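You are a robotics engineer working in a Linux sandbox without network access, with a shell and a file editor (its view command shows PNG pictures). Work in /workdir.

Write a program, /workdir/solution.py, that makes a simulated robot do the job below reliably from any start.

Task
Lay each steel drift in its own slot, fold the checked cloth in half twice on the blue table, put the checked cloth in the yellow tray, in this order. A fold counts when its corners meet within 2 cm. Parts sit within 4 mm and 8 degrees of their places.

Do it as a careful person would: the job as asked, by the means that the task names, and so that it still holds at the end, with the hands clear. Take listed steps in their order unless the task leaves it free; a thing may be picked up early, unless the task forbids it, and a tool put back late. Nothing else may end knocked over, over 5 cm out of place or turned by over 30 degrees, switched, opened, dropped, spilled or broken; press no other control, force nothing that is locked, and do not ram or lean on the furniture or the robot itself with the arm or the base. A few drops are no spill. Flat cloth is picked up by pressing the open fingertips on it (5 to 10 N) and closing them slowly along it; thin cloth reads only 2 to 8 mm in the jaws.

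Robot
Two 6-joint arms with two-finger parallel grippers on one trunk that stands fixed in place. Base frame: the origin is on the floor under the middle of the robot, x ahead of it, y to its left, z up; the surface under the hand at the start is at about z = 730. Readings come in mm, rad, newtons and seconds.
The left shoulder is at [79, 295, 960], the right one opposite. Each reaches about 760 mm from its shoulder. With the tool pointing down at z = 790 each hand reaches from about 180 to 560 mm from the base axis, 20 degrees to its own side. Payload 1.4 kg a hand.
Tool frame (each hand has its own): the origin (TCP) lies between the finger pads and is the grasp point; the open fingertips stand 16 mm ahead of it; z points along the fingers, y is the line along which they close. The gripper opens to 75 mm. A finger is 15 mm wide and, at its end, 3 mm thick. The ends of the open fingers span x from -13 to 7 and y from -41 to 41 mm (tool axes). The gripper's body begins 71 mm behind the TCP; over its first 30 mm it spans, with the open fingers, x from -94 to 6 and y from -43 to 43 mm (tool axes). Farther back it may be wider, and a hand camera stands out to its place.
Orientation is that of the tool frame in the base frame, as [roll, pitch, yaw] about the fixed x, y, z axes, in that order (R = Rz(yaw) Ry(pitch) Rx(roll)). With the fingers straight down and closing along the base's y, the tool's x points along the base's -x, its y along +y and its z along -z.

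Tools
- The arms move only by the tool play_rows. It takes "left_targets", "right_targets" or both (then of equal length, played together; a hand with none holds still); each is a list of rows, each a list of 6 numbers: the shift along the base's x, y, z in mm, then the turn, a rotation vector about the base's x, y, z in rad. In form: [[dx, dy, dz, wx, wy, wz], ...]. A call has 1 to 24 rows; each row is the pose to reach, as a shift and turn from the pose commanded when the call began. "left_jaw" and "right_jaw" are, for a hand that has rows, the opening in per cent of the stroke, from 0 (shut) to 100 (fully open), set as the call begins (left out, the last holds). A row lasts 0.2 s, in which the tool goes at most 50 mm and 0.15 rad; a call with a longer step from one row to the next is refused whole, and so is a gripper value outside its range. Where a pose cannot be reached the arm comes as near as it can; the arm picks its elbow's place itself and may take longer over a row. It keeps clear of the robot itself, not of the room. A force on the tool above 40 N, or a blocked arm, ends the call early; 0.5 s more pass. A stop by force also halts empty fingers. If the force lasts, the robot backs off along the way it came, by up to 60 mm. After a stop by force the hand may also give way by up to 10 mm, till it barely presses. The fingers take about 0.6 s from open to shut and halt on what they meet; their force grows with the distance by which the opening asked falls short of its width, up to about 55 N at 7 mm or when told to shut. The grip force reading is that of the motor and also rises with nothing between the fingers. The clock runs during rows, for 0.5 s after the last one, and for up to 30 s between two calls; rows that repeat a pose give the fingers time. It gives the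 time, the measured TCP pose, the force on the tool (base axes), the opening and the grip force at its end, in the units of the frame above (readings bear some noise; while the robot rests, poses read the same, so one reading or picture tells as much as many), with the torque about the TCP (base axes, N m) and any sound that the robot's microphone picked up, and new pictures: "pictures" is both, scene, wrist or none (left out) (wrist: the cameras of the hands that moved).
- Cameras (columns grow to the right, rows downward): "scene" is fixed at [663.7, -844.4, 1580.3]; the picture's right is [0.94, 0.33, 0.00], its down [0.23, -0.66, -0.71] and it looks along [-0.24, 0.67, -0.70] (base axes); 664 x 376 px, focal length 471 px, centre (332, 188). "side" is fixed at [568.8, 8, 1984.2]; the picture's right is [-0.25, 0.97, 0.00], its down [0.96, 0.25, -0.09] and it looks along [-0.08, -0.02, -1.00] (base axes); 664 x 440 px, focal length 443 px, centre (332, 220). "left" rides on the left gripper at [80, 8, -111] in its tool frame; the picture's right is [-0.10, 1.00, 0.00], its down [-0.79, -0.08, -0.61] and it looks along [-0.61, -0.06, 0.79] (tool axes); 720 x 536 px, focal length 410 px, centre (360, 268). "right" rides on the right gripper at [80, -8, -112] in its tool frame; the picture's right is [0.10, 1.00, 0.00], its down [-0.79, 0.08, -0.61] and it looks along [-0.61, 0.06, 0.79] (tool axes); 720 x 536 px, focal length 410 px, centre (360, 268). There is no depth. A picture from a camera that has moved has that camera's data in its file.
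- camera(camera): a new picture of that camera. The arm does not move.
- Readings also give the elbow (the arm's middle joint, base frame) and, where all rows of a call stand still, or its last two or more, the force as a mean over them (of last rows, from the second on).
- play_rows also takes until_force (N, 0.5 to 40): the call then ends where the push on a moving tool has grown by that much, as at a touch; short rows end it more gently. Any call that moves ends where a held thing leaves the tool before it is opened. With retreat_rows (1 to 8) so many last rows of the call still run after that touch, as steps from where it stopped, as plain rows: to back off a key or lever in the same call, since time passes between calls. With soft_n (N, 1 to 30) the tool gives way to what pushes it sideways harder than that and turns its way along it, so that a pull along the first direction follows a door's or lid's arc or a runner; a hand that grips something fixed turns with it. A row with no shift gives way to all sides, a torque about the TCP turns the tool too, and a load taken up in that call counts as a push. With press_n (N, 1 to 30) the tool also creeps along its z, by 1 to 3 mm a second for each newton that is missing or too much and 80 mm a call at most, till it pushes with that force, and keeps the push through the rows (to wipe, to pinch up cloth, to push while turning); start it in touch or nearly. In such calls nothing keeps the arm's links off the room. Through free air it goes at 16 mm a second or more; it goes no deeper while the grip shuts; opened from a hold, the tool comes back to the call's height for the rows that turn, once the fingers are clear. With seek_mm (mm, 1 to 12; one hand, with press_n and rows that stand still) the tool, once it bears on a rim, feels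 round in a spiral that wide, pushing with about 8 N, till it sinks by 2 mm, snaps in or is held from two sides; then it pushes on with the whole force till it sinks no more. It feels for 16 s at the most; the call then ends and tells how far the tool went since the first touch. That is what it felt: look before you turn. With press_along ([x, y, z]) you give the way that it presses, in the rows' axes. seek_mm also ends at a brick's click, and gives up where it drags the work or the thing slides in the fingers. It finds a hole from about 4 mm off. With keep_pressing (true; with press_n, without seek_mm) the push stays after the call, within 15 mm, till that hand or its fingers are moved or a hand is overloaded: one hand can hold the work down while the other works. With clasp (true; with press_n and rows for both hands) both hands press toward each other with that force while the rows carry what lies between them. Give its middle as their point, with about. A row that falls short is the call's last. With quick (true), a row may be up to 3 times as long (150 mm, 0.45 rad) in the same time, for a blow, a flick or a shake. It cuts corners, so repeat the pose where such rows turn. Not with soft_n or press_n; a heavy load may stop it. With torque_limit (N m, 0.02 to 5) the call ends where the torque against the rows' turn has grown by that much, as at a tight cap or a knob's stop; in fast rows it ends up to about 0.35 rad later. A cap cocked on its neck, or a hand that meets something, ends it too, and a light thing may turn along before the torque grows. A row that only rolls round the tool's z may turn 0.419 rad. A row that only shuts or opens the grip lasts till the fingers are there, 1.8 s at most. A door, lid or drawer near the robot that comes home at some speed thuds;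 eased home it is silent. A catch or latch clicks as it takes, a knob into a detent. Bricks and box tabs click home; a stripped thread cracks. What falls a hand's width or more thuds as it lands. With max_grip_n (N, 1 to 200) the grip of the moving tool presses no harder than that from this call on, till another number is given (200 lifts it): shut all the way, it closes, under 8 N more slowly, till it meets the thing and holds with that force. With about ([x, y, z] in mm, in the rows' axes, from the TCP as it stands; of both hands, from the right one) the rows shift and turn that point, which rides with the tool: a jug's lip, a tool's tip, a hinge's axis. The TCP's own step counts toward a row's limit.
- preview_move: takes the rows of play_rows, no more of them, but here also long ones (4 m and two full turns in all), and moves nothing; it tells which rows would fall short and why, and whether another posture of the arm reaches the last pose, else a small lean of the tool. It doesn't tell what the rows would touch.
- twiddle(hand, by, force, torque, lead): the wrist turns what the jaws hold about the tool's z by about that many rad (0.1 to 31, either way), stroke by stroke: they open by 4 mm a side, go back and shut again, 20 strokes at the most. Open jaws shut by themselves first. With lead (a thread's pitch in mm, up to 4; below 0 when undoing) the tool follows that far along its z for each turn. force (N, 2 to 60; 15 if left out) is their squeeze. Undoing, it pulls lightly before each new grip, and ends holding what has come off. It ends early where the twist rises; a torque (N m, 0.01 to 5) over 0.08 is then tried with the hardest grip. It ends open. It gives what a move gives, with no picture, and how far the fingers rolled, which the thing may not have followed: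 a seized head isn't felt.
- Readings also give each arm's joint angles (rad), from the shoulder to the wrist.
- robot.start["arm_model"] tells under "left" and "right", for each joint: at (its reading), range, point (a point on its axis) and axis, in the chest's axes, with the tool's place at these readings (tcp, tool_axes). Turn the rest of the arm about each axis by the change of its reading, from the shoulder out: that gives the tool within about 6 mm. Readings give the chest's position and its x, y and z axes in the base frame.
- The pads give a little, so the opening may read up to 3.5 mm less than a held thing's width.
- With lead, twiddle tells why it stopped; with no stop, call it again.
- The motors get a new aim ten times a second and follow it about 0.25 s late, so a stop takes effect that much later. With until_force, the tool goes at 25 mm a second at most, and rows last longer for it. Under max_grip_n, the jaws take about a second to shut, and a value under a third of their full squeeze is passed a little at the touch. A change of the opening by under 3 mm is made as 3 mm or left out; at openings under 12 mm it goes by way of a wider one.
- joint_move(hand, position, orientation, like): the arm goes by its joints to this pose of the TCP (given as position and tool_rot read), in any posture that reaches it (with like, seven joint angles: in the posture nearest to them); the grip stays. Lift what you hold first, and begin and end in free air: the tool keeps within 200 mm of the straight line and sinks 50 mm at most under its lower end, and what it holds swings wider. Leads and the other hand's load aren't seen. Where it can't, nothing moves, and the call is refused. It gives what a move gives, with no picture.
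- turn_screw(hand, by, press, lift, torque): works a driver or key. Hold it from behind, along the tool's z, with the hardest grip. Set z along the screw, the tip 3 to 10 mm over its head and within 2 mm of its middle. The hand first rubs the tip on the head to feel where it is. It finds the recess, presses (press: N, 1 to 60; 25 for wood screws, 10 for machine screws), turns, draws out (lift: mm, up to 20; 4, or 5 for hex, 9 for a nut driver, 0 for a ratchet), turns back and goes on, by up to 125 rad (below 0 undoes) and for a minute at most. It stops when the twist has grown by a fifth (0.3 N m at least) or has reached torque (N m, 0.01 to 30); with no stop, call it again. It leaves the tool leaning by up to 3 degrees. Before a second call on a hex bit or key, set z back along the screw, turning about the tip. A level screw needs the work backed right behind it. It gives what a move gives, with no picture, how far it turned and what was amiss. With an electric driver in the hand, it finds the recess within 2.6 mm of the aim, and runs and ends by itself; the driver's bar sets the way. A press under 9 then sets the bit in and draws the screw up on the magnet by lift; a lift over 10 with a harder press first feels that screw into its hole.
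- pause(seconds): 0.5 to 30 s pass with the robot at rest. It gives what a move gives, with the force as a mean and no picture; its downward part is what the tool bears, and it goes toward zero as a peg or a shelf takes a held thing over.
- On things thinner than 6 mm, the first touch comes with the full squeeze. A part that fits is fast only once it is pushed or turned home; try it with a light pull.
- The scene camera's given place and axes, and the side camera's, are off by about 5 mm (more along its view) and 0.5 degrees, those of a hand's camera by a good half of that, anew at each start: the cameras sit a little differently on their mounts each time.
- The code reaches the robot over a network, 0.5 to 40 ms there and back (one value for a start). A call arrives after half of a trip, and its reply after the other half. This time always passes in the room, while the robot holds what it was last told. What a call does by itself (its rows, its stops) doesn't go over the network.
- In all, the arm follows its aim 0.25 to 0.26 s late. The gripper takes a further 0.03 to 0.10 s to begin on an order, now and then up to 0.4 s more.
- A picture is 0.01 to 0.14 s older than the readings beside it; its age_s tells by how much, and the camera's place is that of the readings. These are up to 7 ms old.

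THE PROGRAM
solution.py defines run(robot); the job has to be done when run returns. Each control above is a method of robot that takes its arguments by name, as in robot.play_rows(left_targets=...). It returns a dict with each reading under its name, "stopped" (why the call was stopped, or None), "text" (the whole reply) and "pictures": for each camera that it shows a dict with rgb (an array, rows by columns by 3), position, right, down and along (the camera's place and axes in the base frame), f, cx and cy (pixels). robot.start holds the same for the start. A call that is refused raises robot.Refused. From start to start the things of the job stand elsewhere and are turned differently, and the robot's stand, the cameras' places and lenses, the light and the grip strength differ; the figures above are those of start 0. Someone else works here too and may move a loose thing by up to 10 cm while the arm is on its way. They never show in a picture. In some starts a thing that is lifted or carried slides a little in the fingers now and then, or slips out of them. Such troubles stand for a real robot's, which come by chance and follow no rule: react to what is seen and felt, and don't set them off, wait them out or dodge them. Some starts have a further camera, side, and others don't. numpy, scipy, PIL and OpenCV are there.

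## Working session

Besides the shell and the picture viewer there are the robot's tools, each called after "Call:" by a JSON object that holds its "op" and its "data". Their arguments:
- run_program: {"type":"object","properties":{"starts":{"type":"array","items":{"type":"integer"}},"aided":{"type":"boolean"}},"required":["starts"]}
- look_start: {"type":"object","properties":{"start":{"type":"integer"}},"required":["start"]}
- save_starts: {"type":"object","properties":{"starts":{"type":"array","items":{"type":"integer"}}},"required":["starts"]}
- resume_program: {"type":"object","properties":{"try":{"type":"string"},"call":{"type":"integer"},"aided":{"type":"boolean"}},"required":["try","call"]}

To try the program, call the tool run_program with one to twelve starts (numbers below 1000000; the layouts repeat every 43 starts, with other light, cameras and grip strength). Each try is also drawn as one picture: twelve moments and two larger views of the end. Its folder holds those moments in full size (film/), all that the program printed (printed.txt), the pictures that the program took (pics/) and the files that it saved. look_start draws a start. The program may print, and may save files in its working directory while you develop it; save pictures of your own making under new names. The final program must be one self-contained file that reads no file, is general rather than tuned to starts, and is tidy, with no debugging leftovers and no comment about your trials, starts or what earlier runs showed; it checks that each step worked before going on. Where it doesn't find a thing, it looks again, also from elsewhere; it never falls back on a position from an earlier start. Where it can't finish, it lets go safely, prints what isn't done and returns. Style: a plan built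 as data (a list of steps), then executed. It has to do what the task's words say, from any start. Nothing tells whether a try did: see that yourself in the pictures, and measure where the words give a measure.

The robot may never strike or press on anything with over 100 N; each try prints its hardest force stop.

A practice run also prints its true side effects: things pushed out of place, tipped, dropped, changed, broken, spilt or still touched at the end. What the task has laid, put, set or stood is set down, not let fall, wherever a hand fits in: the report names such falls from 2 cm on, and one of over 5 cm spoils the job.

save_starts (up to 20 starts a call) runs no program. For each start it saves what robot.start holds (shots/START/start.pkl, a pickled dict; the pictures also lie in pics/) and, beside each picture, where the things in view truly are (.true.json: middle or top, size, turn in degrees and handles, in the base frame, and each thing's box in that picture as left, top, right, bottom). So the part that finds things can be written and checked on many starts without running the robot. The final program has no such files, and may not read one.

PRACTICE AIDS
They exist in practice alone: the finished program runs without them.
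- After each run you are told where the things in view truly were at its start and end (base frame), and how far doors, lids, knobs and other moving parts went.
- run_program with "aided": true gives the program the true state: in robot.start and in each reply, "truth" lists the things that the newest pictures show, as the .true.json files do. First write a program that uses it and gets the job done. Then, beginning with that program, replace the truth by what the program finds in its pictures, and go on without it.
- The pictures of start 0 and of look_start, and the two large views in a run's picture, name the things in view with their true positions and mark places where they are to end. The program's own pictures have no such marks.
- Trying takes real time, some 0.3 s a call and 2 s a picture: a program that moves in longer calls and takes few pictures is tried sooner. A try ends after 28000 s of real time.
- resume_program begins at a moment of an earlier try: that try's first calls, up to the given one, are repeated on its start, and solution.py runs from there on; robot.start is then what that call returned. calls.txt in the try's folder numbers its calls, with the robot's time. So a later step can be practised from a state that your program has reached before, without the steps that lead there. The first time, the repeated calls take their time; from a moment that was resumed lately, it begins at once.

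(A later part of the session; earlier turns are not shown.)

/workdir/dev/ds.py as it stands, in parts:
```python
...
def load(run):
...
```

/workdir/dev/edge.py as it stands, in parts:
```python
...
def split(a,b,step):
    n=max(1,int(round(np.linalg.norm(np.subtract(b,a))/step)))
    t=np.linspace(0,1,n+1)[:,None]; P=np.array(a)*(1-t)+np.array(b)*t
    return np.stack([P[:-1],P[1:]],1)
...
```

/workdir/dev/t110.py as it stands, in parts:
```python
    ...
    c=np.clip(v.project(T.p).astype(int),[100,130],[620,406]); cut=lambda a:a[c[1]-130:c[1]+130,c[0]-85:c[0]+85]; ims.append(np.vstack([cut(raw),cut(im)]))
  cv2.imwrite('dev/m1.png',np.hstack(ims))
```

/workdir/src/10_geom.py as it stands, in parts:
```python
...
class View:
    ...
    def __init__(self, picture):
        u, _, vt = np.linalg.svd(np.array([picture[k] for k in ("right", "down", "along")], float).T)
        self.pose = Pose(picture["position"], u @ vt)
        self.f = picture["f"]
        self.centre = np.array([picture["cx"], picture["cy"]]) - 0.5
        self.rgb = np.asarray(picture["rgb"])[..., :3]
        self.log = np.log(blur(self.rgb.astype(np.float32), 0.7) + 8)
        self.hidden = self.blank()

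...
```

Call:
{"op": "run_program", "data": {"starts": [471,1071,1034,1036,1040,1044,1047,1049,1055,1064,1065,1069]}}

```text
start 471: the program ran to its end; ended at 458 s after 264 calls; force stops 0; side effects: none; picture: runs/138_start471/film.png
truly, at the start (base frame, mm): long drift middle [339.0, 342.0, 738.0], turned 76.0 degrees; medium drift middle [332.0, 123.0, 738.0], turned 155.0 degrees; short drift middle [420.0, 341.0, 738.0], turned -91.0 degrees; stubby drift middle [458.0, 232.0, 738.0], turned 85.0 degrees; tiny drift middle [454.0, 138.0, 738.0], turned -79.0 degrees; checked cloth middle [485.0, -85.0, 731.0], its own corners [[312.0, 53.0, 731.0], [350.0, -260.0, 731.0], [662.0, -223.0, 731.0], [624.0, 91.0, 731.0]], 100% lying open; blue table top [545.0, -15.0, 730.0], turned -90.0 degrees; yellow tray top [427.0, -397.0, 734.0], turned -91.0 degrees
truly, at the end (base frame, mm): long drift middle [579.0, 335.0, 754.0], turned 0.0 degrees; medium drift middle [579.0, 288.0, 754.0], turned 180.0 degrees; short drift middle [579.0, 240.0, 754.0], turned 0.0 degrees; stubby drift middle [579.0, 192.0, 754.0], turned 0.0 degrees; tiny drift middle [579.0, 144.0, 754.0], turned 0.0 degrees; checked cloth middle [431.0, -395.0, 738.0], its own corners [[505.0, -326.0, 736.0], [508.0, -321.0, 740.0], [509.0, -324.0, 741.0], [508.0, -329.0, 735.0]], 26% lying open; blue table top [545.0, -15.0, 730.0], turned -90.0 degrees; yellow tray top [427.0, -397.0, 734.0], turned -91.0 degrees; yellow tray middle [427.0, -397.0, 745.0], turned -91.0 degrees
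The drifts lie in their slots, and the folded cloth lies in the tray.

start 1071: the program ran to its end; ended at 635 s after 345 calls; force stops 1, the hardest at 40 N; side effects: none; picture: runs/138_start1071/film.png
truly, at the start (base frame, mm): long drift middle [409.0, 303.0, 738.0], turned -87.0 degrees; medium drift middle [454.0, 397.0, 738.0], turned -86.0 degrees; short drift middle [362.0, 357.0, 738.0], turned -83.0 degrees; stubby drift middle [501.0, 365.0, 738.0], turned -80.0 degrees; tiny drift middle [521.0, 165.0, 738.0], turned -79.0 degrees; checked cloth middle [580.0, -30.0, 731.0], its own corners [[409.0, 111.0, 731.0], [442.0, -203.0, 731.0], [755.0, -171.0, 731.0], [722.0, 143.0, 731.0]], 100% lying open; blue table top [595.0, 35.0, 730.0], turned -90.0 degrees; yellow tray top [592.0, -336.0, 734.0], turned -89.0 degrees
truly, at the end (base frame, mm): long drift middle [629.0, 387.0, 754.0], turned 0.0 degrees; medium drift middle [629.0, 337.0, 754.0], turned 180.0 degrees; short drift middle [629.0, 288.0, 755.0], turned 0.0 degrees; stubby drift middle [629.0, 243.0, 754.0], turned 0.0 degrees; tiny drift middle [629.0, 194.0, 754.0], turned 0.0 degrees; checked cloth middle [589.0, -340.0, 739.0], its own corners [[667.0, -273.0, 736.0], [666.0, -265.0, 741.0], [669.0, -271.0, 741.0], [669.0, -275.0, 735.0]], 26% lying open; blue table top [595.0, 35.0, 730.0], turned -90.0 degrees; yellow tray top [592.0, -336.0, 734.0], turned -89.0 degrees; yellow tray middle [592.0, -336.0, 745.0], turned -89.0 degrees
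The drifts lie in their slots, and the folded cloth lies in the tray.

start 1034: the program ran to its end; ended at 488 s after 264 calls; force stops 0; side effects: none; picture: runs/138_start1034/film.png
truly, at the start (base frame, mm): long drift middle [417.0, 245.0, 738.0], turned -92.0 degrees; medium drift middle [348.0, 169.0, 738.0], turned -107.0 degrees; short drift middle [458.0, 225.0, 738.0], turned -96.0 degrees; stubby drift middle [460.0, 394.0, 738.0], turned 103.0 degrees; tiny drift middle [477.0, 118.0, 738.0], turned -103.0 degrees; checked cloth middle [516.0, -73.0, 731.0], its own corners [[341.0, 63.0, 731.0], [384.0, -250.0, 731.0], [694.0, -208.0, 731.0], [653.0, 104.0, 731.0]], 100% lying open; blue table top [595.0, -15.0, 730.0], turned -90.0 degrees; yellow tray top [495.0, -387.0, 734.0], turned -93.0 degrees; yellow tray middle [495.0, -387.0, 745.0], turned -93.0 degrees
truly, at the end (base frame, mm): long drift middle [629.0, 336.0, 754.0], turned 0.0 degrees; medium drift middle [629.0, 288.0, 754.0], turned 1.0 degrees; short drift middle [629.0, 239.0, 754.0], turned 0.0 degrees; stubby drift middle [629.0, 191.0, 754.0], turned 0.0 degrees; tiny drift middle [629.0, 143.0, 754.0], turned 0.0 degrees; checked cloth middle [498.0, -387.0, 738.0], its own corners [[576.0, -319.0, 736.0], [576.0, -314.0, 740.0], [577.0, -318.0, 740.0], [579.0, -322.0, 735.0]], 27% lying open; blue table top [595.0, -15.0, 730.0], turned -90.0 degrees; yellow tray top [495.0, -387.0, 734.0], turned -93.0 degrees; yellow tray middle [495.0, -387.0, 745.0], turned -93.0 degrees; door middle [-149.0, 522.0, 999.0], turned to 0.0 degrees (shut 0.0, open 100.0)
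truly, parts that move: door turns from 0 (shut) to 100 (open) degrees: 0 at the start, 0 to 0 on the way, 0 at the end
The drifts lie in their slots, and the folded cloth lies in the tray.

start 1036: the program ran to its end; ended at 484 s after 254 calls; force stops 0; side effects: none; picture: runs/138_start1036/film.png
truly, at the start (base frame, mm): long drift middle [403.0, 308.0, 738.0], turned -96.0 degrees; medium drift middle [344.0, 189.0, 738.0], turned 101.0 degrees; short drift middle [450.0, 251.0, 738.0], turned -94.0 degrees; stubby drift middle [485.0, 403.0, 738.0], turned 163.0 degrees; tiny drift middle [427.0, 147.0, 738.0], turned -100.0 degrees; checked cloth middle [515.0, -30.0, 731.0], its own corners [[333.0, 96.0, 731.0], [392.0, -214.0, 731.0], [700.0, -156.0, 731.0], [642.0, 154.0, 731.0]], 100% lying open; blue table top [595.0, 35.0, 730.0], turned -90.0 degrees; yellow tray top [560.0, -338.0, 734.0], turned -94.0 degrees
truly, at the end (base frame, mm): long drift middle [629.0, 385.0, 754.0], turned 0.0 degrees; medium drift middle [629.0, 338.0, 754.0], turned 180.0 degrees; short drift middle [629.0, 290.0, 754.0], turned 0.0 degrees; stubby drift middle [488.0, 494.0, 738.0], turned 164.0 degrees; tiny drift middle [629.0, 194.0, 754.0], turned 0.0 degrees; checked cloth middle [515.0, -30.0, 731.0], its own corners [[333.0, 96.0, 731.0], [392.0, -214.0, 731.0], [700.0, -156.0, 731.0], [642.0, 154.0, 731.0]], 100% lying open; blue table top [595.0, 35.0, 730.0], turned -90.0 degrees; yellow tray top [560.0, -338.0, 734.0], turned -94.0 degrees; yellow tray middle [560.0, -338.0, 745.0], turned -94.0 degrees
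Could not see the stubby drift into its slot: the stubby drift is out of reach.
Not done: see the stubby drift into its slot; see the tiny drift into its slot; find the tray; fold the cloth once; fold the cloth again; turn the folded cloth to the tray; put the cloth in the tray; take the hands clear

start 1040: the program ran to its end; ended at 545 s after 300 calls; force stops 0; side effects: none; picture: runs/138_start1040/film.png
truly, at the start (base frame, mm): long drift middle [410.0, 238.0, 738.0], turned -99.0 degrees; medium drift middle [327.0, 251.0, 738.0], turned 115.0 degrees; short drift middle [457.0, 286.0, 738.0], turned -91.0 degrees; stubby drift middle [421.0, 416.0, 738.0], turned -23.0 degrees; tiny drift middle [497.0, 164.0, 738.0], turned -122.0 degrees; checked cloth middle [562.0, -28.0, 731.0], its own corners [[402.0, 125.0, 731.0], [412.0, -190.0, 731.0], [725.0, -181.0, 731.0], [717.0, 134.0, 731.0]], 100% lying open; blue table top [595.0, 35.0, 730.0], turned -90.0 degrees; yellow tray top [587.0, -342.0, 734.0], turned -79.0 degrees
truly, at the end (base frame, mm): long drift middle [629.0, 385.0, 754.0], turned 0.0 degrees; medium drift middle [629.0, 338.0, 754.0], turned -180.0 degrees; short drift middle [629.0, 290.0, 754.0], turned -1.0 degrees; stubby drift middle [629.0, 242.0, 754.0], turned 0.0 degrees; tiny drift middle [629.0, 194.0, 754.0], turned 0.0 degrees; checked cloth middle [584.0, -353.0, 738.0], its own corners [[647.0, -271.0, 736.0], [652.0, -269.0, 740.0], [655.0, -274.0, 741.0], [651.0, -274.0, 735.0]], 27% lying open; blue table top [595.0, 35.0, 730.0], turned -90.0 degrees; yellow tray top [587.0, -342.0, 734.0], turned -79.0 degrees; yellow tray middle [587.0, -342.0, 745.0], turned -79.0 degrees
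The drifts lie in their slots, and the folded cloth lies in the tray.

start 1044: the program ran to its end; ended at 714 s after 379 calls; force stops 0; side effects: none; picture: runs/138_start1044/film.png
truly, at the start (base frame, mm): long drift middle [437.0, 168.0, 738.0], turned -92.0 degrees; medium drift middle [354.0, 342.0, 738.0], turned -85.0 degrees; short drift middle [444.0, 367.0, 738.0], turned -108.0 degrees; stubby drift middle [500.0, 348.0, 738.0], turned 96.0 degrees; tiny drift middle [512.0, 120.0, 738.0], turned -132.0 degrees; checked cloth middle [602.0, -88.0, 731.0], its own corners [[433.0, 55.0, 731.0], [459.0, -252.0, 731.0], [774.0, -231.0, 731.0], [747.0, 83.0, 731.0]], 100% lying open; blue table top [595.0, -15.0, 730.0], turned -90.0 degrees; yellow tray top [562.0, -370.0, 734.0], turned -92.0 degrees
truly, at the end (base frame, mm): long drift middle [629.0, 336.0, 754.0], turned 0.0 degrees; medium drift middle [629.0, 288.0, 754.0], turned 180.0 degrees; short drift middle [629.0, 240.0, 754.0], turned 1.0 degrees; stubby drift middle [629.0, 193.0, 754.0], turned 0.0 degrees; tiny drift middle [631.0, 143.0, 754.0], turned 0.0 degrees; checked cloth middle [560.0, -379.0, 738.0], its own corners [[640.0, -315.0, 737.0], [638.0, -304.0, 740.0], [639.0, -319.0, 741.0], [642.0, -314.0, 735.0]], 26% lying open; blue table top [595.0, -15.0, 730.0], turned -90.0 degrees; yellow tray top [562.0, -370.0, 734.0], turned -92.0 degrees; yellow tray middle [562.0, -370.0, 745.0], turned -92.0 degrees; door middle [-149.0, 522.0, 999.0], turned to 0.0 degrees (shut 0.0, open 100.0)
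truly, parts that move: door turns from 0 (shut) to 100 (open) degrees: 0 at the start, 0 to 0 on the way, 0 at the end
The drifts lie in their slots, and the folded cloth lies in the tray.

start 1047: the program ran to its end; ended at 486 s after 261 calls; force stops 0; side effects: none; picture: runs/138_start1047/film.png
truly, at the start (base frame, mm): long drift middle [309.0, 207.0, 738.0], turned -90.0 degrees; medium drift middle [432.0, 151.0, 738.0], turned 84.0 degrees; short drift middle [485.0, 90.0, 738.0], turned -90.0 degrees; stubby drift middle [552.0, 370.0, 738.0], turned -169.0 degrees; tiny drift middle [386.0, 50.0, 738.0], turned -167.0 degrees; checked cloth middle [574.0, -138.0, 731.0], its own corners [[404.0, 4.0, 731.0], [435.0, -310.0, 731.0], [747.0, -280.0, 731.0], [718.0, 34.0, 731.0]], 100% lying open; blue table top [595.0, -65.0, 730.0], turned -90.0 degrees; yellow tray top [439.0, -448.0, 734.0], turned -93.0 degrees; yellow tray middle [439.0, -448.0, 745.0], turned -93.0 degrees
truly, at the end (base frame, mm): long drift middle [629.0, 286.0, 754.0], turned 0.0 degrees; medium drift middle [629.0, 238.0, 754.0], turned 0.0 degrees; short drift middle [629.0, 190.0, 754.0], turned 0.0 degrees; stubby drift middle [629.0, 142.0, 754.0], turned -179.0 degrees; tiny drift middle [629.0, 94.0, 754.0], turned 180.0 degrees; checked cloth middle [444.0, -453.0, 738.0], its own corners [[522.0, -388.0, 736.0], [526.0, -383.0, 739.0], [527.0, -388.0, 740.0], [525.0, -390.0, 735.0]], 27% lying open; blue table top [595.0, -65.0, 730.0], turned -90.0 degrees; yellow tray top [439.0, -448.0, 734.0], turned -93.0 degrees; yellow tray middle [439.0, -448.0, 745.0], turned -93.0 degrees; door middle [-149.0, 472.0, 999.0], turned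 to 0.0 degrees (shut 0.0, open 100.0)
truly, parts that move: door turns from 0 (shut) to 100 (open) degrees: 0 at the start, 0 to 0 on the way, 0 at the end
The drifts lie in their slots, and the folded cloth lies in the tray.

start 1049: the program ran to its end; ended at 702 s after 393 calls; force stops 1, the hardest at 40 N; side effects: none; picture: runs/138_start1049/film.png
truly, at the start (base frame, mm): long drift middle [324.0, 361.0, 738.0], turned -91.0 degrees; medium drift middle [261.0, 316.0, 738.0], turned -94.0 degrees; short drift middle [367.0, 235.0, 738.0], turned -95.0 degrees; stubby drift middle [395.0, 438.0, 738.0], turned 179.0 degrees; tiny drift middle [413.0, 190.0, 738.0], turned -90.0 degrees; checked cloth middle [479.0, -16.0, 731.0], its own corners [[310.0, 128.0, 731.0], [338.0, -187.0, 731.0], [651.0, -160.0, 731.0], [624.0, 155.0, 731.0]], 100% lying open; blue table top [495.0, 35.0, 730.0], turned -90.0 degrees; yellow tray top [390.0, -348.0, 734.0], turned -92.0 degrees; yellow tray middle [390.0, -348.0, 745.0], turned -92.0 degrees
truly, at the end (base frame, mm): long drift middle [529.0, 386.0, 754.0], turned 0.0 degrees; medium drift middle [529.0, 337.0, 754.0], turned -180.0 degrees; short drift middle [529.0, 290.0, 754.0], turned 0.0 degrees; stubby drift middle [529.0, 242.0, 754.0], turned 179.0 degrees; tiny drift middle [529.0, 195.0, 754.0], turned 0.0 degrees; checked cloth middle [386.0, -340.0, 739.0], its own corners [[451.0, -269.0, 736.0], [452.0, -260.0, 751.0], [473.0, -274.0, 735.0], [452.0, -270.0, 735.0]], 28% lying open; blue table top [495.0, 35.0, 730.0], turned -90.0 degrees; yellow tray top [390.0, -348.0, 734.0], turned -92.0 degrees; yellow tray middle [390.0, -348.0, 745.0],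 turned -92.0 degrees
The drifts lie in their slots, and the folded cloth lies in the tray.

start 1055: the program ran to its end; ended at 584 s after 325 calls; force stops 0; side effects: none; picture: runs/138_start1055/film.png
truly, at the start (base frame, mm): long drift middle [360.0, 180.0, 738.0], turned -90.0 degrees; medium drift middle [297.0, 245.0, 738.0], turned -87.0 degrees; short drift middle [424.0, 143.0, 738.0], turned -79.0 degrees; stubby drift middle [431.0, 285.0, 738.0], turned 161.0 degrees; tiny drift middle [359.0, 59.0, 738.0], turned -2.0 degrees; checked cloth middle [464.0, -125.0, 731.0], its own corners [[308.0, 32.0, 731.0], [310.0, -284.0, 731.0], [623.0, -283.0, 731.0], [623.0, 33.0, 731.0]], 100% lying open; blue table top [545.0, -65.0, 730.0], turned -90.0 degrees; yellow tray top [386.0, -449.0, 734.0], turned -91.0 degrees; yellow tray middle [386.0, -449.0, 745.0], turned -91.0 degrees
truly, at the end (base frame, mm): long drift middle [579.0, 286.0, 754.0], turned 0.0 degrees; medium drift middle [579.0, 239.0, 754.0], turned 0.0 degrees; short drift middle [579.0, 189.0, 754.0], turned -1.0 degrees; stubby drift middle [579.0, 143.0, 754.0], turned 180.0 degrees; tiny drift middle [579.0, 95.0, 754.0], turned 0.0 degrees; checked cloth middle [389.0, -448.0, 739.0], its own corners [[462.0, -377.0, 737.0], [462.0, -370.0, 740.0], [464.0, -374.0, 740.0], [463.0, -377.0, 735.0]], 26% lying open; blue table top [545.0, -65.0, 730.0], turned -90.0 degrees; yellow tray top [386.0, -449.0, 734.0], turned -91.0 degrees; yellow tray middle [386.0, -449.0, 745.0], turned -91.0 degrees
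The drifts lie in their slots, and the folded cloth lies in the tray.

start 1064: the program ran to its end; ended at 572 s after 324 calls; force stops 0; side effects: none; picture: runs/138_start1064/film.png
truly, at the start (base frame, mm): long drift middle [406.0, 164.0, 738.0], turned -97.0 degrees; medium drift middle [332.0, 238.0, 738.0], turned 65.0 degrees; short drift middle [466.0, 117.0, 738.0], turned 96.0 degrees; stubby drift middle [489.0, 288.0, 738.0], turned -65.0 degrees; tiny drift middle [514.0, 145.0, 738.0], turned -92.0 degrees; checked cloth middle [485.0, -137.0, 731.0], its own corners [[312.0, 2.0, 731.0], [349.0, -312.0, 731.0], [661.0, -276.0, 731.0], [626.0, 38.0, 731.0]], 100% lying open; blue table top [595.0, -65.0, 730.0], turned -90.0 degrees; yellow tray top [566.0, -421.0, 734.0], turned -89.0 degrees
truly, at the end (base frame, mm): long drift middle [629.0, 286.0, 754.0], turned 0.0 degrees; medium drift middle [629.0, 239.0, 754.0], turned 0.0 degrees; short drift middle [629.0, 191.0, 754.0], turned 180.0 degrees; stubby drift middle [629.0, 141.0, 754.0], turned 0.0 degrees; tiny drift middle [629.0, 93.0, 754.0], turned 0.0 degrees; checked cloth middle [561.0, -433.0, 738.0], its own corners [[646.0, -372.0, 736.0], [646.0, -367.0, 737.0], [647.0, -375.0, 740.0], [647.0, -375.0, 735.0]], 27% lying open; blue table top [595.0, -65.0, 730.0], turned -90.0 degrees; yellow tray top [566.0, -421.0, 734.0], turned -89.0 degrees; door middle [-149.0, 472.0, 999.0], turned to 0.0 degrees (shut 0.0, open 100.0); yellow tray middle [566.0, -421.0, 745.0], turned -89.0 degrees
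truly, parts that move: door turns from 0 (shut) to 100 (open) degrees: 0 at the start, 0 to 0 on the way, 0 at the end
The drifts lie in their slots, and the folded cloth lies in the tray.

start 1065: the program ran to its end; ended at 585 s after 317 calls; force stops 0; side effects: none; picture: runs/138_start1065/film.png
truly, at the start (base frame, mm): long drift middle [395.0, 266.0, 738.0], turned -91.0 degrees; medium drift middle [386.0, 436.0, 738.0], turned 67.0 degrees; short drift middle [496.0, 245.0, 738.0], turned -88.0 degrees; stubby drift middle [335.0, 284.0, 738.0], turned 84.0 degrees; tiny drift middle [487.0, 463.0, 738.0], turned -118.0 degrees; checked cloth middle [586.0, 34.0, 731.0], its own corners [[435.0, 196.0, 731.0], [427.0, -120.0, 731.0], [740.0, -128.0, 731.0], [750.0, 187.0, 731.0]], 100% lying open; blue table top [595.0, 85.0, 730.0], turned -90.0 degrees; yellow tray top [474.0, -305.0, 734.0], turned -86.0 degrees; yellow tray middle [474.0, -305.0, 745.0], turned -86.0 degrees
truly, at the end (base frame, mm): long drift middle [630.0, 435.0, 754.0], turned 0.0 degrees; medium drift middle [629.0, 387.0, 754.0], turned 0.0 degrees; short drift middle [629.0, 340.0, 754.0], turned 0.0 degrees; stubby drift middle [629.0, 292.0, 754.0], turned 0.0 degrees; tiny drift middle [629.0, 243.0, 754.0], turned -180.0 degrees; checked cloth middle [475.0, -315.0, 738.0], its own corners [[532.0, -229.0, 736.0], [536.0, -226.0, 740.0], [538.0, -230.0, 740.0], [536.0, -232.0, 735.0]], 27% lying open; blue table top [595.0, 85.0, 730.0], turned -90.0 degrees; yellow tray top [474.0, -305.0, 734.0], turned -86.0 degrees; yellow tray middle [474.0, -305.0, 745.0], turned -86.0 degrees
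truly, parts that move: second tool chest drawer slides from 0 (shut) to 375 (open) mm: 0 at the start, 0 to 0 on the way, 0 at the end; top tool chest drawer slides from 0 (shut) to 375 (open) mm: 0 at the start, 0 to 0 on the way, 0 at the end
The drifts lie in their slots, and the folded cloth lies in the tray.

start 1069: the program ran to its end; ended at 533 s after 287 calls; force stops 0; side effects: none; picture: runs/138_start1069/film.png
truly, at the start (base frame, mm): long drift middle [307.0, 204.0, 738.0], turned -99.0 degrees; medium drift middle [254.0, 330.0, 738.0], turned -92.0 degrees; short drift middle [357.0, 181.0, 738.0], turned -93.0 degrees; stubby drift middle [358.0, 428.0, 738.0], turned 146.0 degrees; tiny drift middle [397.0, 316.0, 738.0], turned -91.0 degrees; checked cloth middle [402.0, -37.0, 731.0], its own corners [[225.0, 96.0, 731.0], [272.0, -216.0, 731.0], [583.0, -170.0, 731.0], [536.0, 142.0, 731.0]], 100% lying open; blue table top [495.0, 35.0, 730.0], turned -90.0 degrees; yellow tray top [476.0, -342.0, 734.0], turned -84.0 degrees; yellow tray middle [476.0, -342.0, 745.0], turned -84.0 degrees
truly, at the end (base frame, mm): long drift middle [529.0, 385.0, 754.0], turned 0.0 degrees; medium drift middle [529.0, 338.0, 754.0], turned 0.0 degrees; short drift middle [529.0, 291.0, 754.0], turned 0.0 degrees; stubby drift middle [529.0, 243.0, 754.0], turned 179.0 degrees; tiny drift middle [529.0, 193.0, 754.0], turned 0.0 degrees; checked cloth middle [479.0, -338.0, 739.0], its own corners [[541.0, -259.0, 736.0], [544.0, -254.0, 743.0], [547.0, -255.0, 744.0], [545.0, -261.0, 735.0]], 27% lying open; blue table top [495.0, 35.0, 730.0], turned -90.0 degrees; yellow tray top [476.0, -342.0, 734.0], turned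 -84.0 degrees; yellow tray middle [476.0, -342.0, 745.0], turned -84.0 degrees
The drifts lie in their slots, and the folded cloth lies in the tray.
```

```bash
cd /workdir; ls runs/138_start1049/pics/*.png | sed 's/.*\///; s/.png//' | tail -52 | tr '\n' ' '; cat > dev/pc.py <<'E'
import sys,cv2,numpy as np,glob,os,json
# pc.py run first  : all cloth-phase pictures; scene cropped round the table
d='runs/'+sys.argv[1]; a=int(sys.argv[2]); b=int(sys.argv[3]) if len(sys.argv)>3 else 9999; n=int(sys.argv[4]) if len(sys.argv)>4 else 6; W=1600//n; H=W*3//4; ims=[]
for f in sorted(glob.glob(d+'/pics/*.png')):
    nm=os.path.basename(f)[:-4]; i=int(nm.split('_')[0])
    if not a<=i<=b: continue
    im=cv2.imread(f)
    if 'scene' in nm:
        j=json.load(open(glob.glob(d+'/pics/000_scene.json')[0])); q=np.array([430,-20,730.])-j['position']; u=j['f']*(q@j['right'])/(q@j['along'])+j['cx']; v=j['f']*(q@j['down'])/(q@j['along'])+j['cy']; k=W/170
        im=cv2.warpAffine(im,np.array([[k,0,W/2-k*u],[0,k,H/2-k*v]]),(W,H),flags=cv2.INTER_CUBIC)
    else: im=cv2.resize(im,(W,H),interpolation=cv2.INTER_AREA)
    cv2.putText(im,nm,(5,18),0,0.55,(0,255,0),2); ims.append(im)
while len(ims)%n: ims.append(ims[0]*0)
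cv2.imwrite('dev/m1.png',np.vstack([np.hstack(ims[i:i+n]) for i in range(0,len(ims),n)]))
E
python3 dev/pc.py 138_start1049 290
```

```text
240_left 240_right 242_left 242_right 244_left 244_right 247_left 247_right 256_scene 266_scene 269_left 270_right 272_scene 275_left 276_right 285_left 285_right 291_scene 299_scene 302_left 303_right 310_left 310_right 316_scene 319_left 320_right 329_left 329_right 335_scene 343_scene 346_left 347_right 356_left 356_right 364_scene 372_scene 375_left 376_right 383_left 383_right 385_left 385_right 387_left 387_right 390_left 390_right 400_scene 402_scene 404_right 407_scene 415_scene 433_right 
```

View /workdir/dev/m1.png

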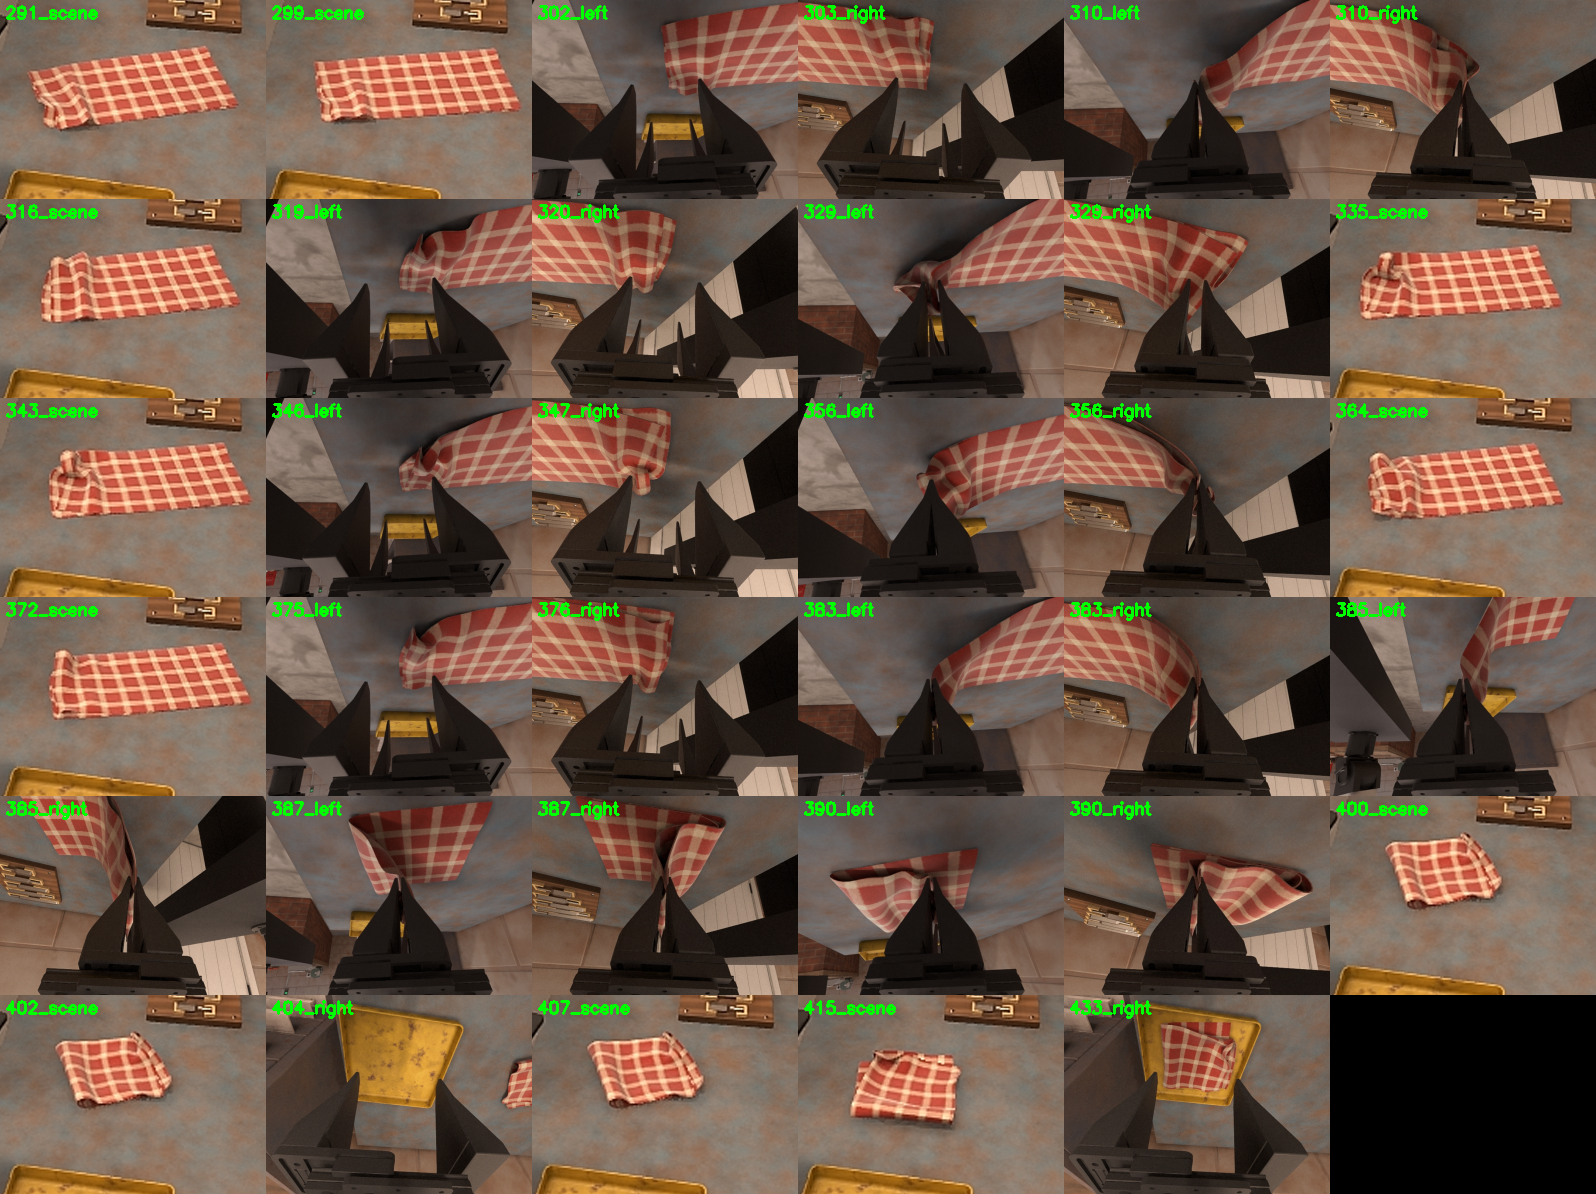

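```bash
cd /workdir && python3 dev/pc.py 138_start1049 256 316 4; grep -n -A50 'def scoop' src/65_fold.py; for f in runs/135_*/dbg.txt; do n=$(grep -c 'T scoop' $f); [ $n -gt 2 ] && { echo $f; grep -E 'T (scoop|fold1|fold2|lifted|turned|no corners)' $f | cut -c1-140; }; done
```

```text
230:    def scoop(self, tracks, hem):
231-        """Take the hem where each track starts: one finger scrapes along the table while the other holds the cloth
232-        down. Returns the tracks, starting at the closed fingers."""
233-        rig, arms, span = self.rig, list(tracks), hem.span
234-        middle, height, lean = span / 2 - GAP, 1 + hem.thick / 2, hem.thick / span
235-        goals, above = (self.poses(tracks, middle, height + rise, lean, True) for rise in (0, 12))
236-        self.go(tracks, (middle, height + 30, lean, True), (middle, height + 12, lean, True), pace=20, hold=1, jaw=span)
237-        rig.settle(above, 1.5, 2)
238-        for rows in (5, 8, 8):
239-            if not rig.press(goals, -hem.force * UP, rows=rows):
240-                break
241-        rig.stay(arms, 12 if hem.squeeze < 8 else 6, jaw=0, max_grip_n=hem.squeeze)
242-        rig.press({arm: Pose(at(arm.pose.p, goal.p[2]), goal.R) for arm, goal in goals.items()}, -UP)
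243-        rig.stay(arms, 3)
244-        rig.stay(arms, 3, jaw=0, max_grip_n=60)
245-        held = under_hands(tracks)
246-        self.go(held, (2, 25, lean), (8, 60, lean), pace=12, hold=1, pictures="wrist")
247-        return held
248-
249-    def take_corners(self, near, width, hem, leeway):
250-        """Lift the near corners; if only one shows well, it must be within leeway of where it is expected.
251-        Returns what scoop does, or None if they are not both in the hands."""
252-        rig = self.rig
253-        tracks = {arm: near.moved(0, arm.side * (width / 2 - INSET)) for arm in rig.arms}
254-        for arm, pose in self.poses(tracks, 0, 70, 0.0, True).items():
255-            rig.travel(arm, pose, jaw=hem.span, max_grip_n=200)
256-        seen = [self.corner(self.votes(rig.look(arm)), track, arm.side) for arm, track in tracks.items()]
257-        shifts = [found.start - track.start for found, track in zip(seen, tracks.values()) if found]
258-        if not all(seen) or abs(norm(seen[0].start - seen[1].start) + 2 * INSET - width) > 15:
259-            shifts = [shift for shift in sorted(shifts, key=norm)[:1] if norm(shift) < leeway] * 2
260-            dbg('T one corner', shifts)
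261-        if not shifts:
262-            dbg('T no corners')
263-            return None
264-        tracks = {arm: near._replace(start=tracks[arm].start + shift) for arm, shift in zip(rig.arms, shifts)}
265-        held = self.scoop(tracks, hem)
266-        behind = max(self.left_behind(arm, track) for arm, track in held.items())
267-        dbg('T scoop', 'jaws', *[arm.opening for arm in rig.arms], 'behind', behind)
268-        truth('lifted', rig)
269-        if rig.left.opening > 1 and rig.right.opening > hem.full and behind < 0.15:
270-            return held
271-        self.go(held, (0, 30), (-10, 14), pace=12, hold=1)
272-        rig.stay(rig.arms, 5, jaw=hem.span)
273-        self.go(held, (-15, 35), (-10, 90))
274-        truth('fold1', rig)
275-        return None
276-
277-    def carry_over(self, near, width, hem, held):
278-        """Carry the lifted corners to just above the far ones, following these if they are dragged along.
279-        Returns the tracks that start there."""
280-        rig = self.rig
runs/135_start327/dbg.txt
55 T scoop jaws 2.3 2.3 behind 0.0
69 T fold1 L -5,2,2 R -1,5,4 top 9
78 T fold1 L 1,3,2 R 4,2,4 top 7
93 T scoop jaws 3.9 5.1 behind 0.0
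96 T fold1 L 1,3,2 R 5,1,5 top 14
104 T fold1 L 1,3,2 R 5,1,4 top 12
117 T scoop jaws 3.7 6.2 behind 0.0
132 T fold2 0,2,1 8,1,7 4,-1,8 XY 8 ALL 10 top 22
147 T fold2 -2,1,1 1,8,7 2,4,8 XY 8 ALL 10 top 21
runs/135_start328/dbg.txt
56 T scoop jaws 2.4 2.8 behind 0.0
70 T fold1 L -5,2,1 R 1,9,8 top 10
79 T fold1 L 1,4,4 R 8,2,7 top 9
93 T scoop jaws 4.2 4.9 behind 0.0
96 T fold1 L 0,4,4 R 6,3,4 top 14
104 T fold1 L 2,4,3 R 4,2,2 top 10
118 T scoop jaws 4.2 6.6 behind 0.0
132 T fold2 2,4,1 9,6,8 3,2,7 XY 10 ALL 13 top 25
147 T fold2 -4,2,1 -5,10,9 -3,3,7 XY 11 ALL 14 top 24
runs/135_start344/dbg.txt
56 T scoop jaws 2.9 2.9 behind 0.0
69 T fold1 L -4,2,1 R 1,4,8 top 9
78 T fold1 L 0,4,1 R 3,0,7 top 8
93 T scoop jaws 3.9 4.9 behind 0.0
96 T fold1 L -1,3,1 R 1,2,5 top 12
104 T fold1 L -1,4,1 R 1,1,6 top 8
119 T scoop jaws 5.2 7.0 behind 0.0
133 T fold2 -1,3,2 8,0,4 2,-1,6 XY 9 ALL 9 top 24
148 T fold2 -4,-1,2 1,7,4 1,2,5 XY 9 ALL 9 top 24
runs/135_start357/dbg.txt
56 T scoop jaws 2.4 2.6 behind 0.0
69 T fold1 L -6,2,3 R 1,4,5 top 9
78 T fold1 L 1,3,1 R 3,0,4 top 8
91 T scoop jaws 3.8 4.8 behind 0.0
94 T fold1 L 1,3,1 R 4,1,2 top 13
102 T fold1 L 1,4,2 R 3,0,2 top 11
115 T scoop jaws 4.3 5.3 behind 0.0
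118 T fold1 L 1,3,2 R 4,0,2 top 11
126 T fold1 L 1,4,2 R 2,0,2 top 8
141 T scoop jaws 5.0 6.5 behind 0.0
155 T fold2 1,2,1 5,2,7 -1,-2,6 XY 7 ALL 8 top 17
170 T fold2 -2,1,1 -2,5,6 2,-2,6 XY 8 ALL 8 top 16
runs/135_start358/dbg.txt
56 T scoop jaws 2.4 2.4 behind 0.0
69 T fold1 L -4,4,2 R 1,5,4 top 10
78 T fold1 L 2,5,2 R 5,1,4 top 10
93 T scoop jaws 3.8 5.1 behind 0.0
96 T fold1 L 2,5,2 R 7,3,3 top 13
104 T fold1 L 2,5,2 R 4,1,2 top 9
119 T scoop jaws 3.8 6.2 behind 0.0
133 T fold2 2,4,1 11,7,5 8,4,6 XY 13 ALL 13 top 24
148 T fold2 -4,2,1 -5,12,5 -2,9,5 XY 13 ALL 13 top 23
```

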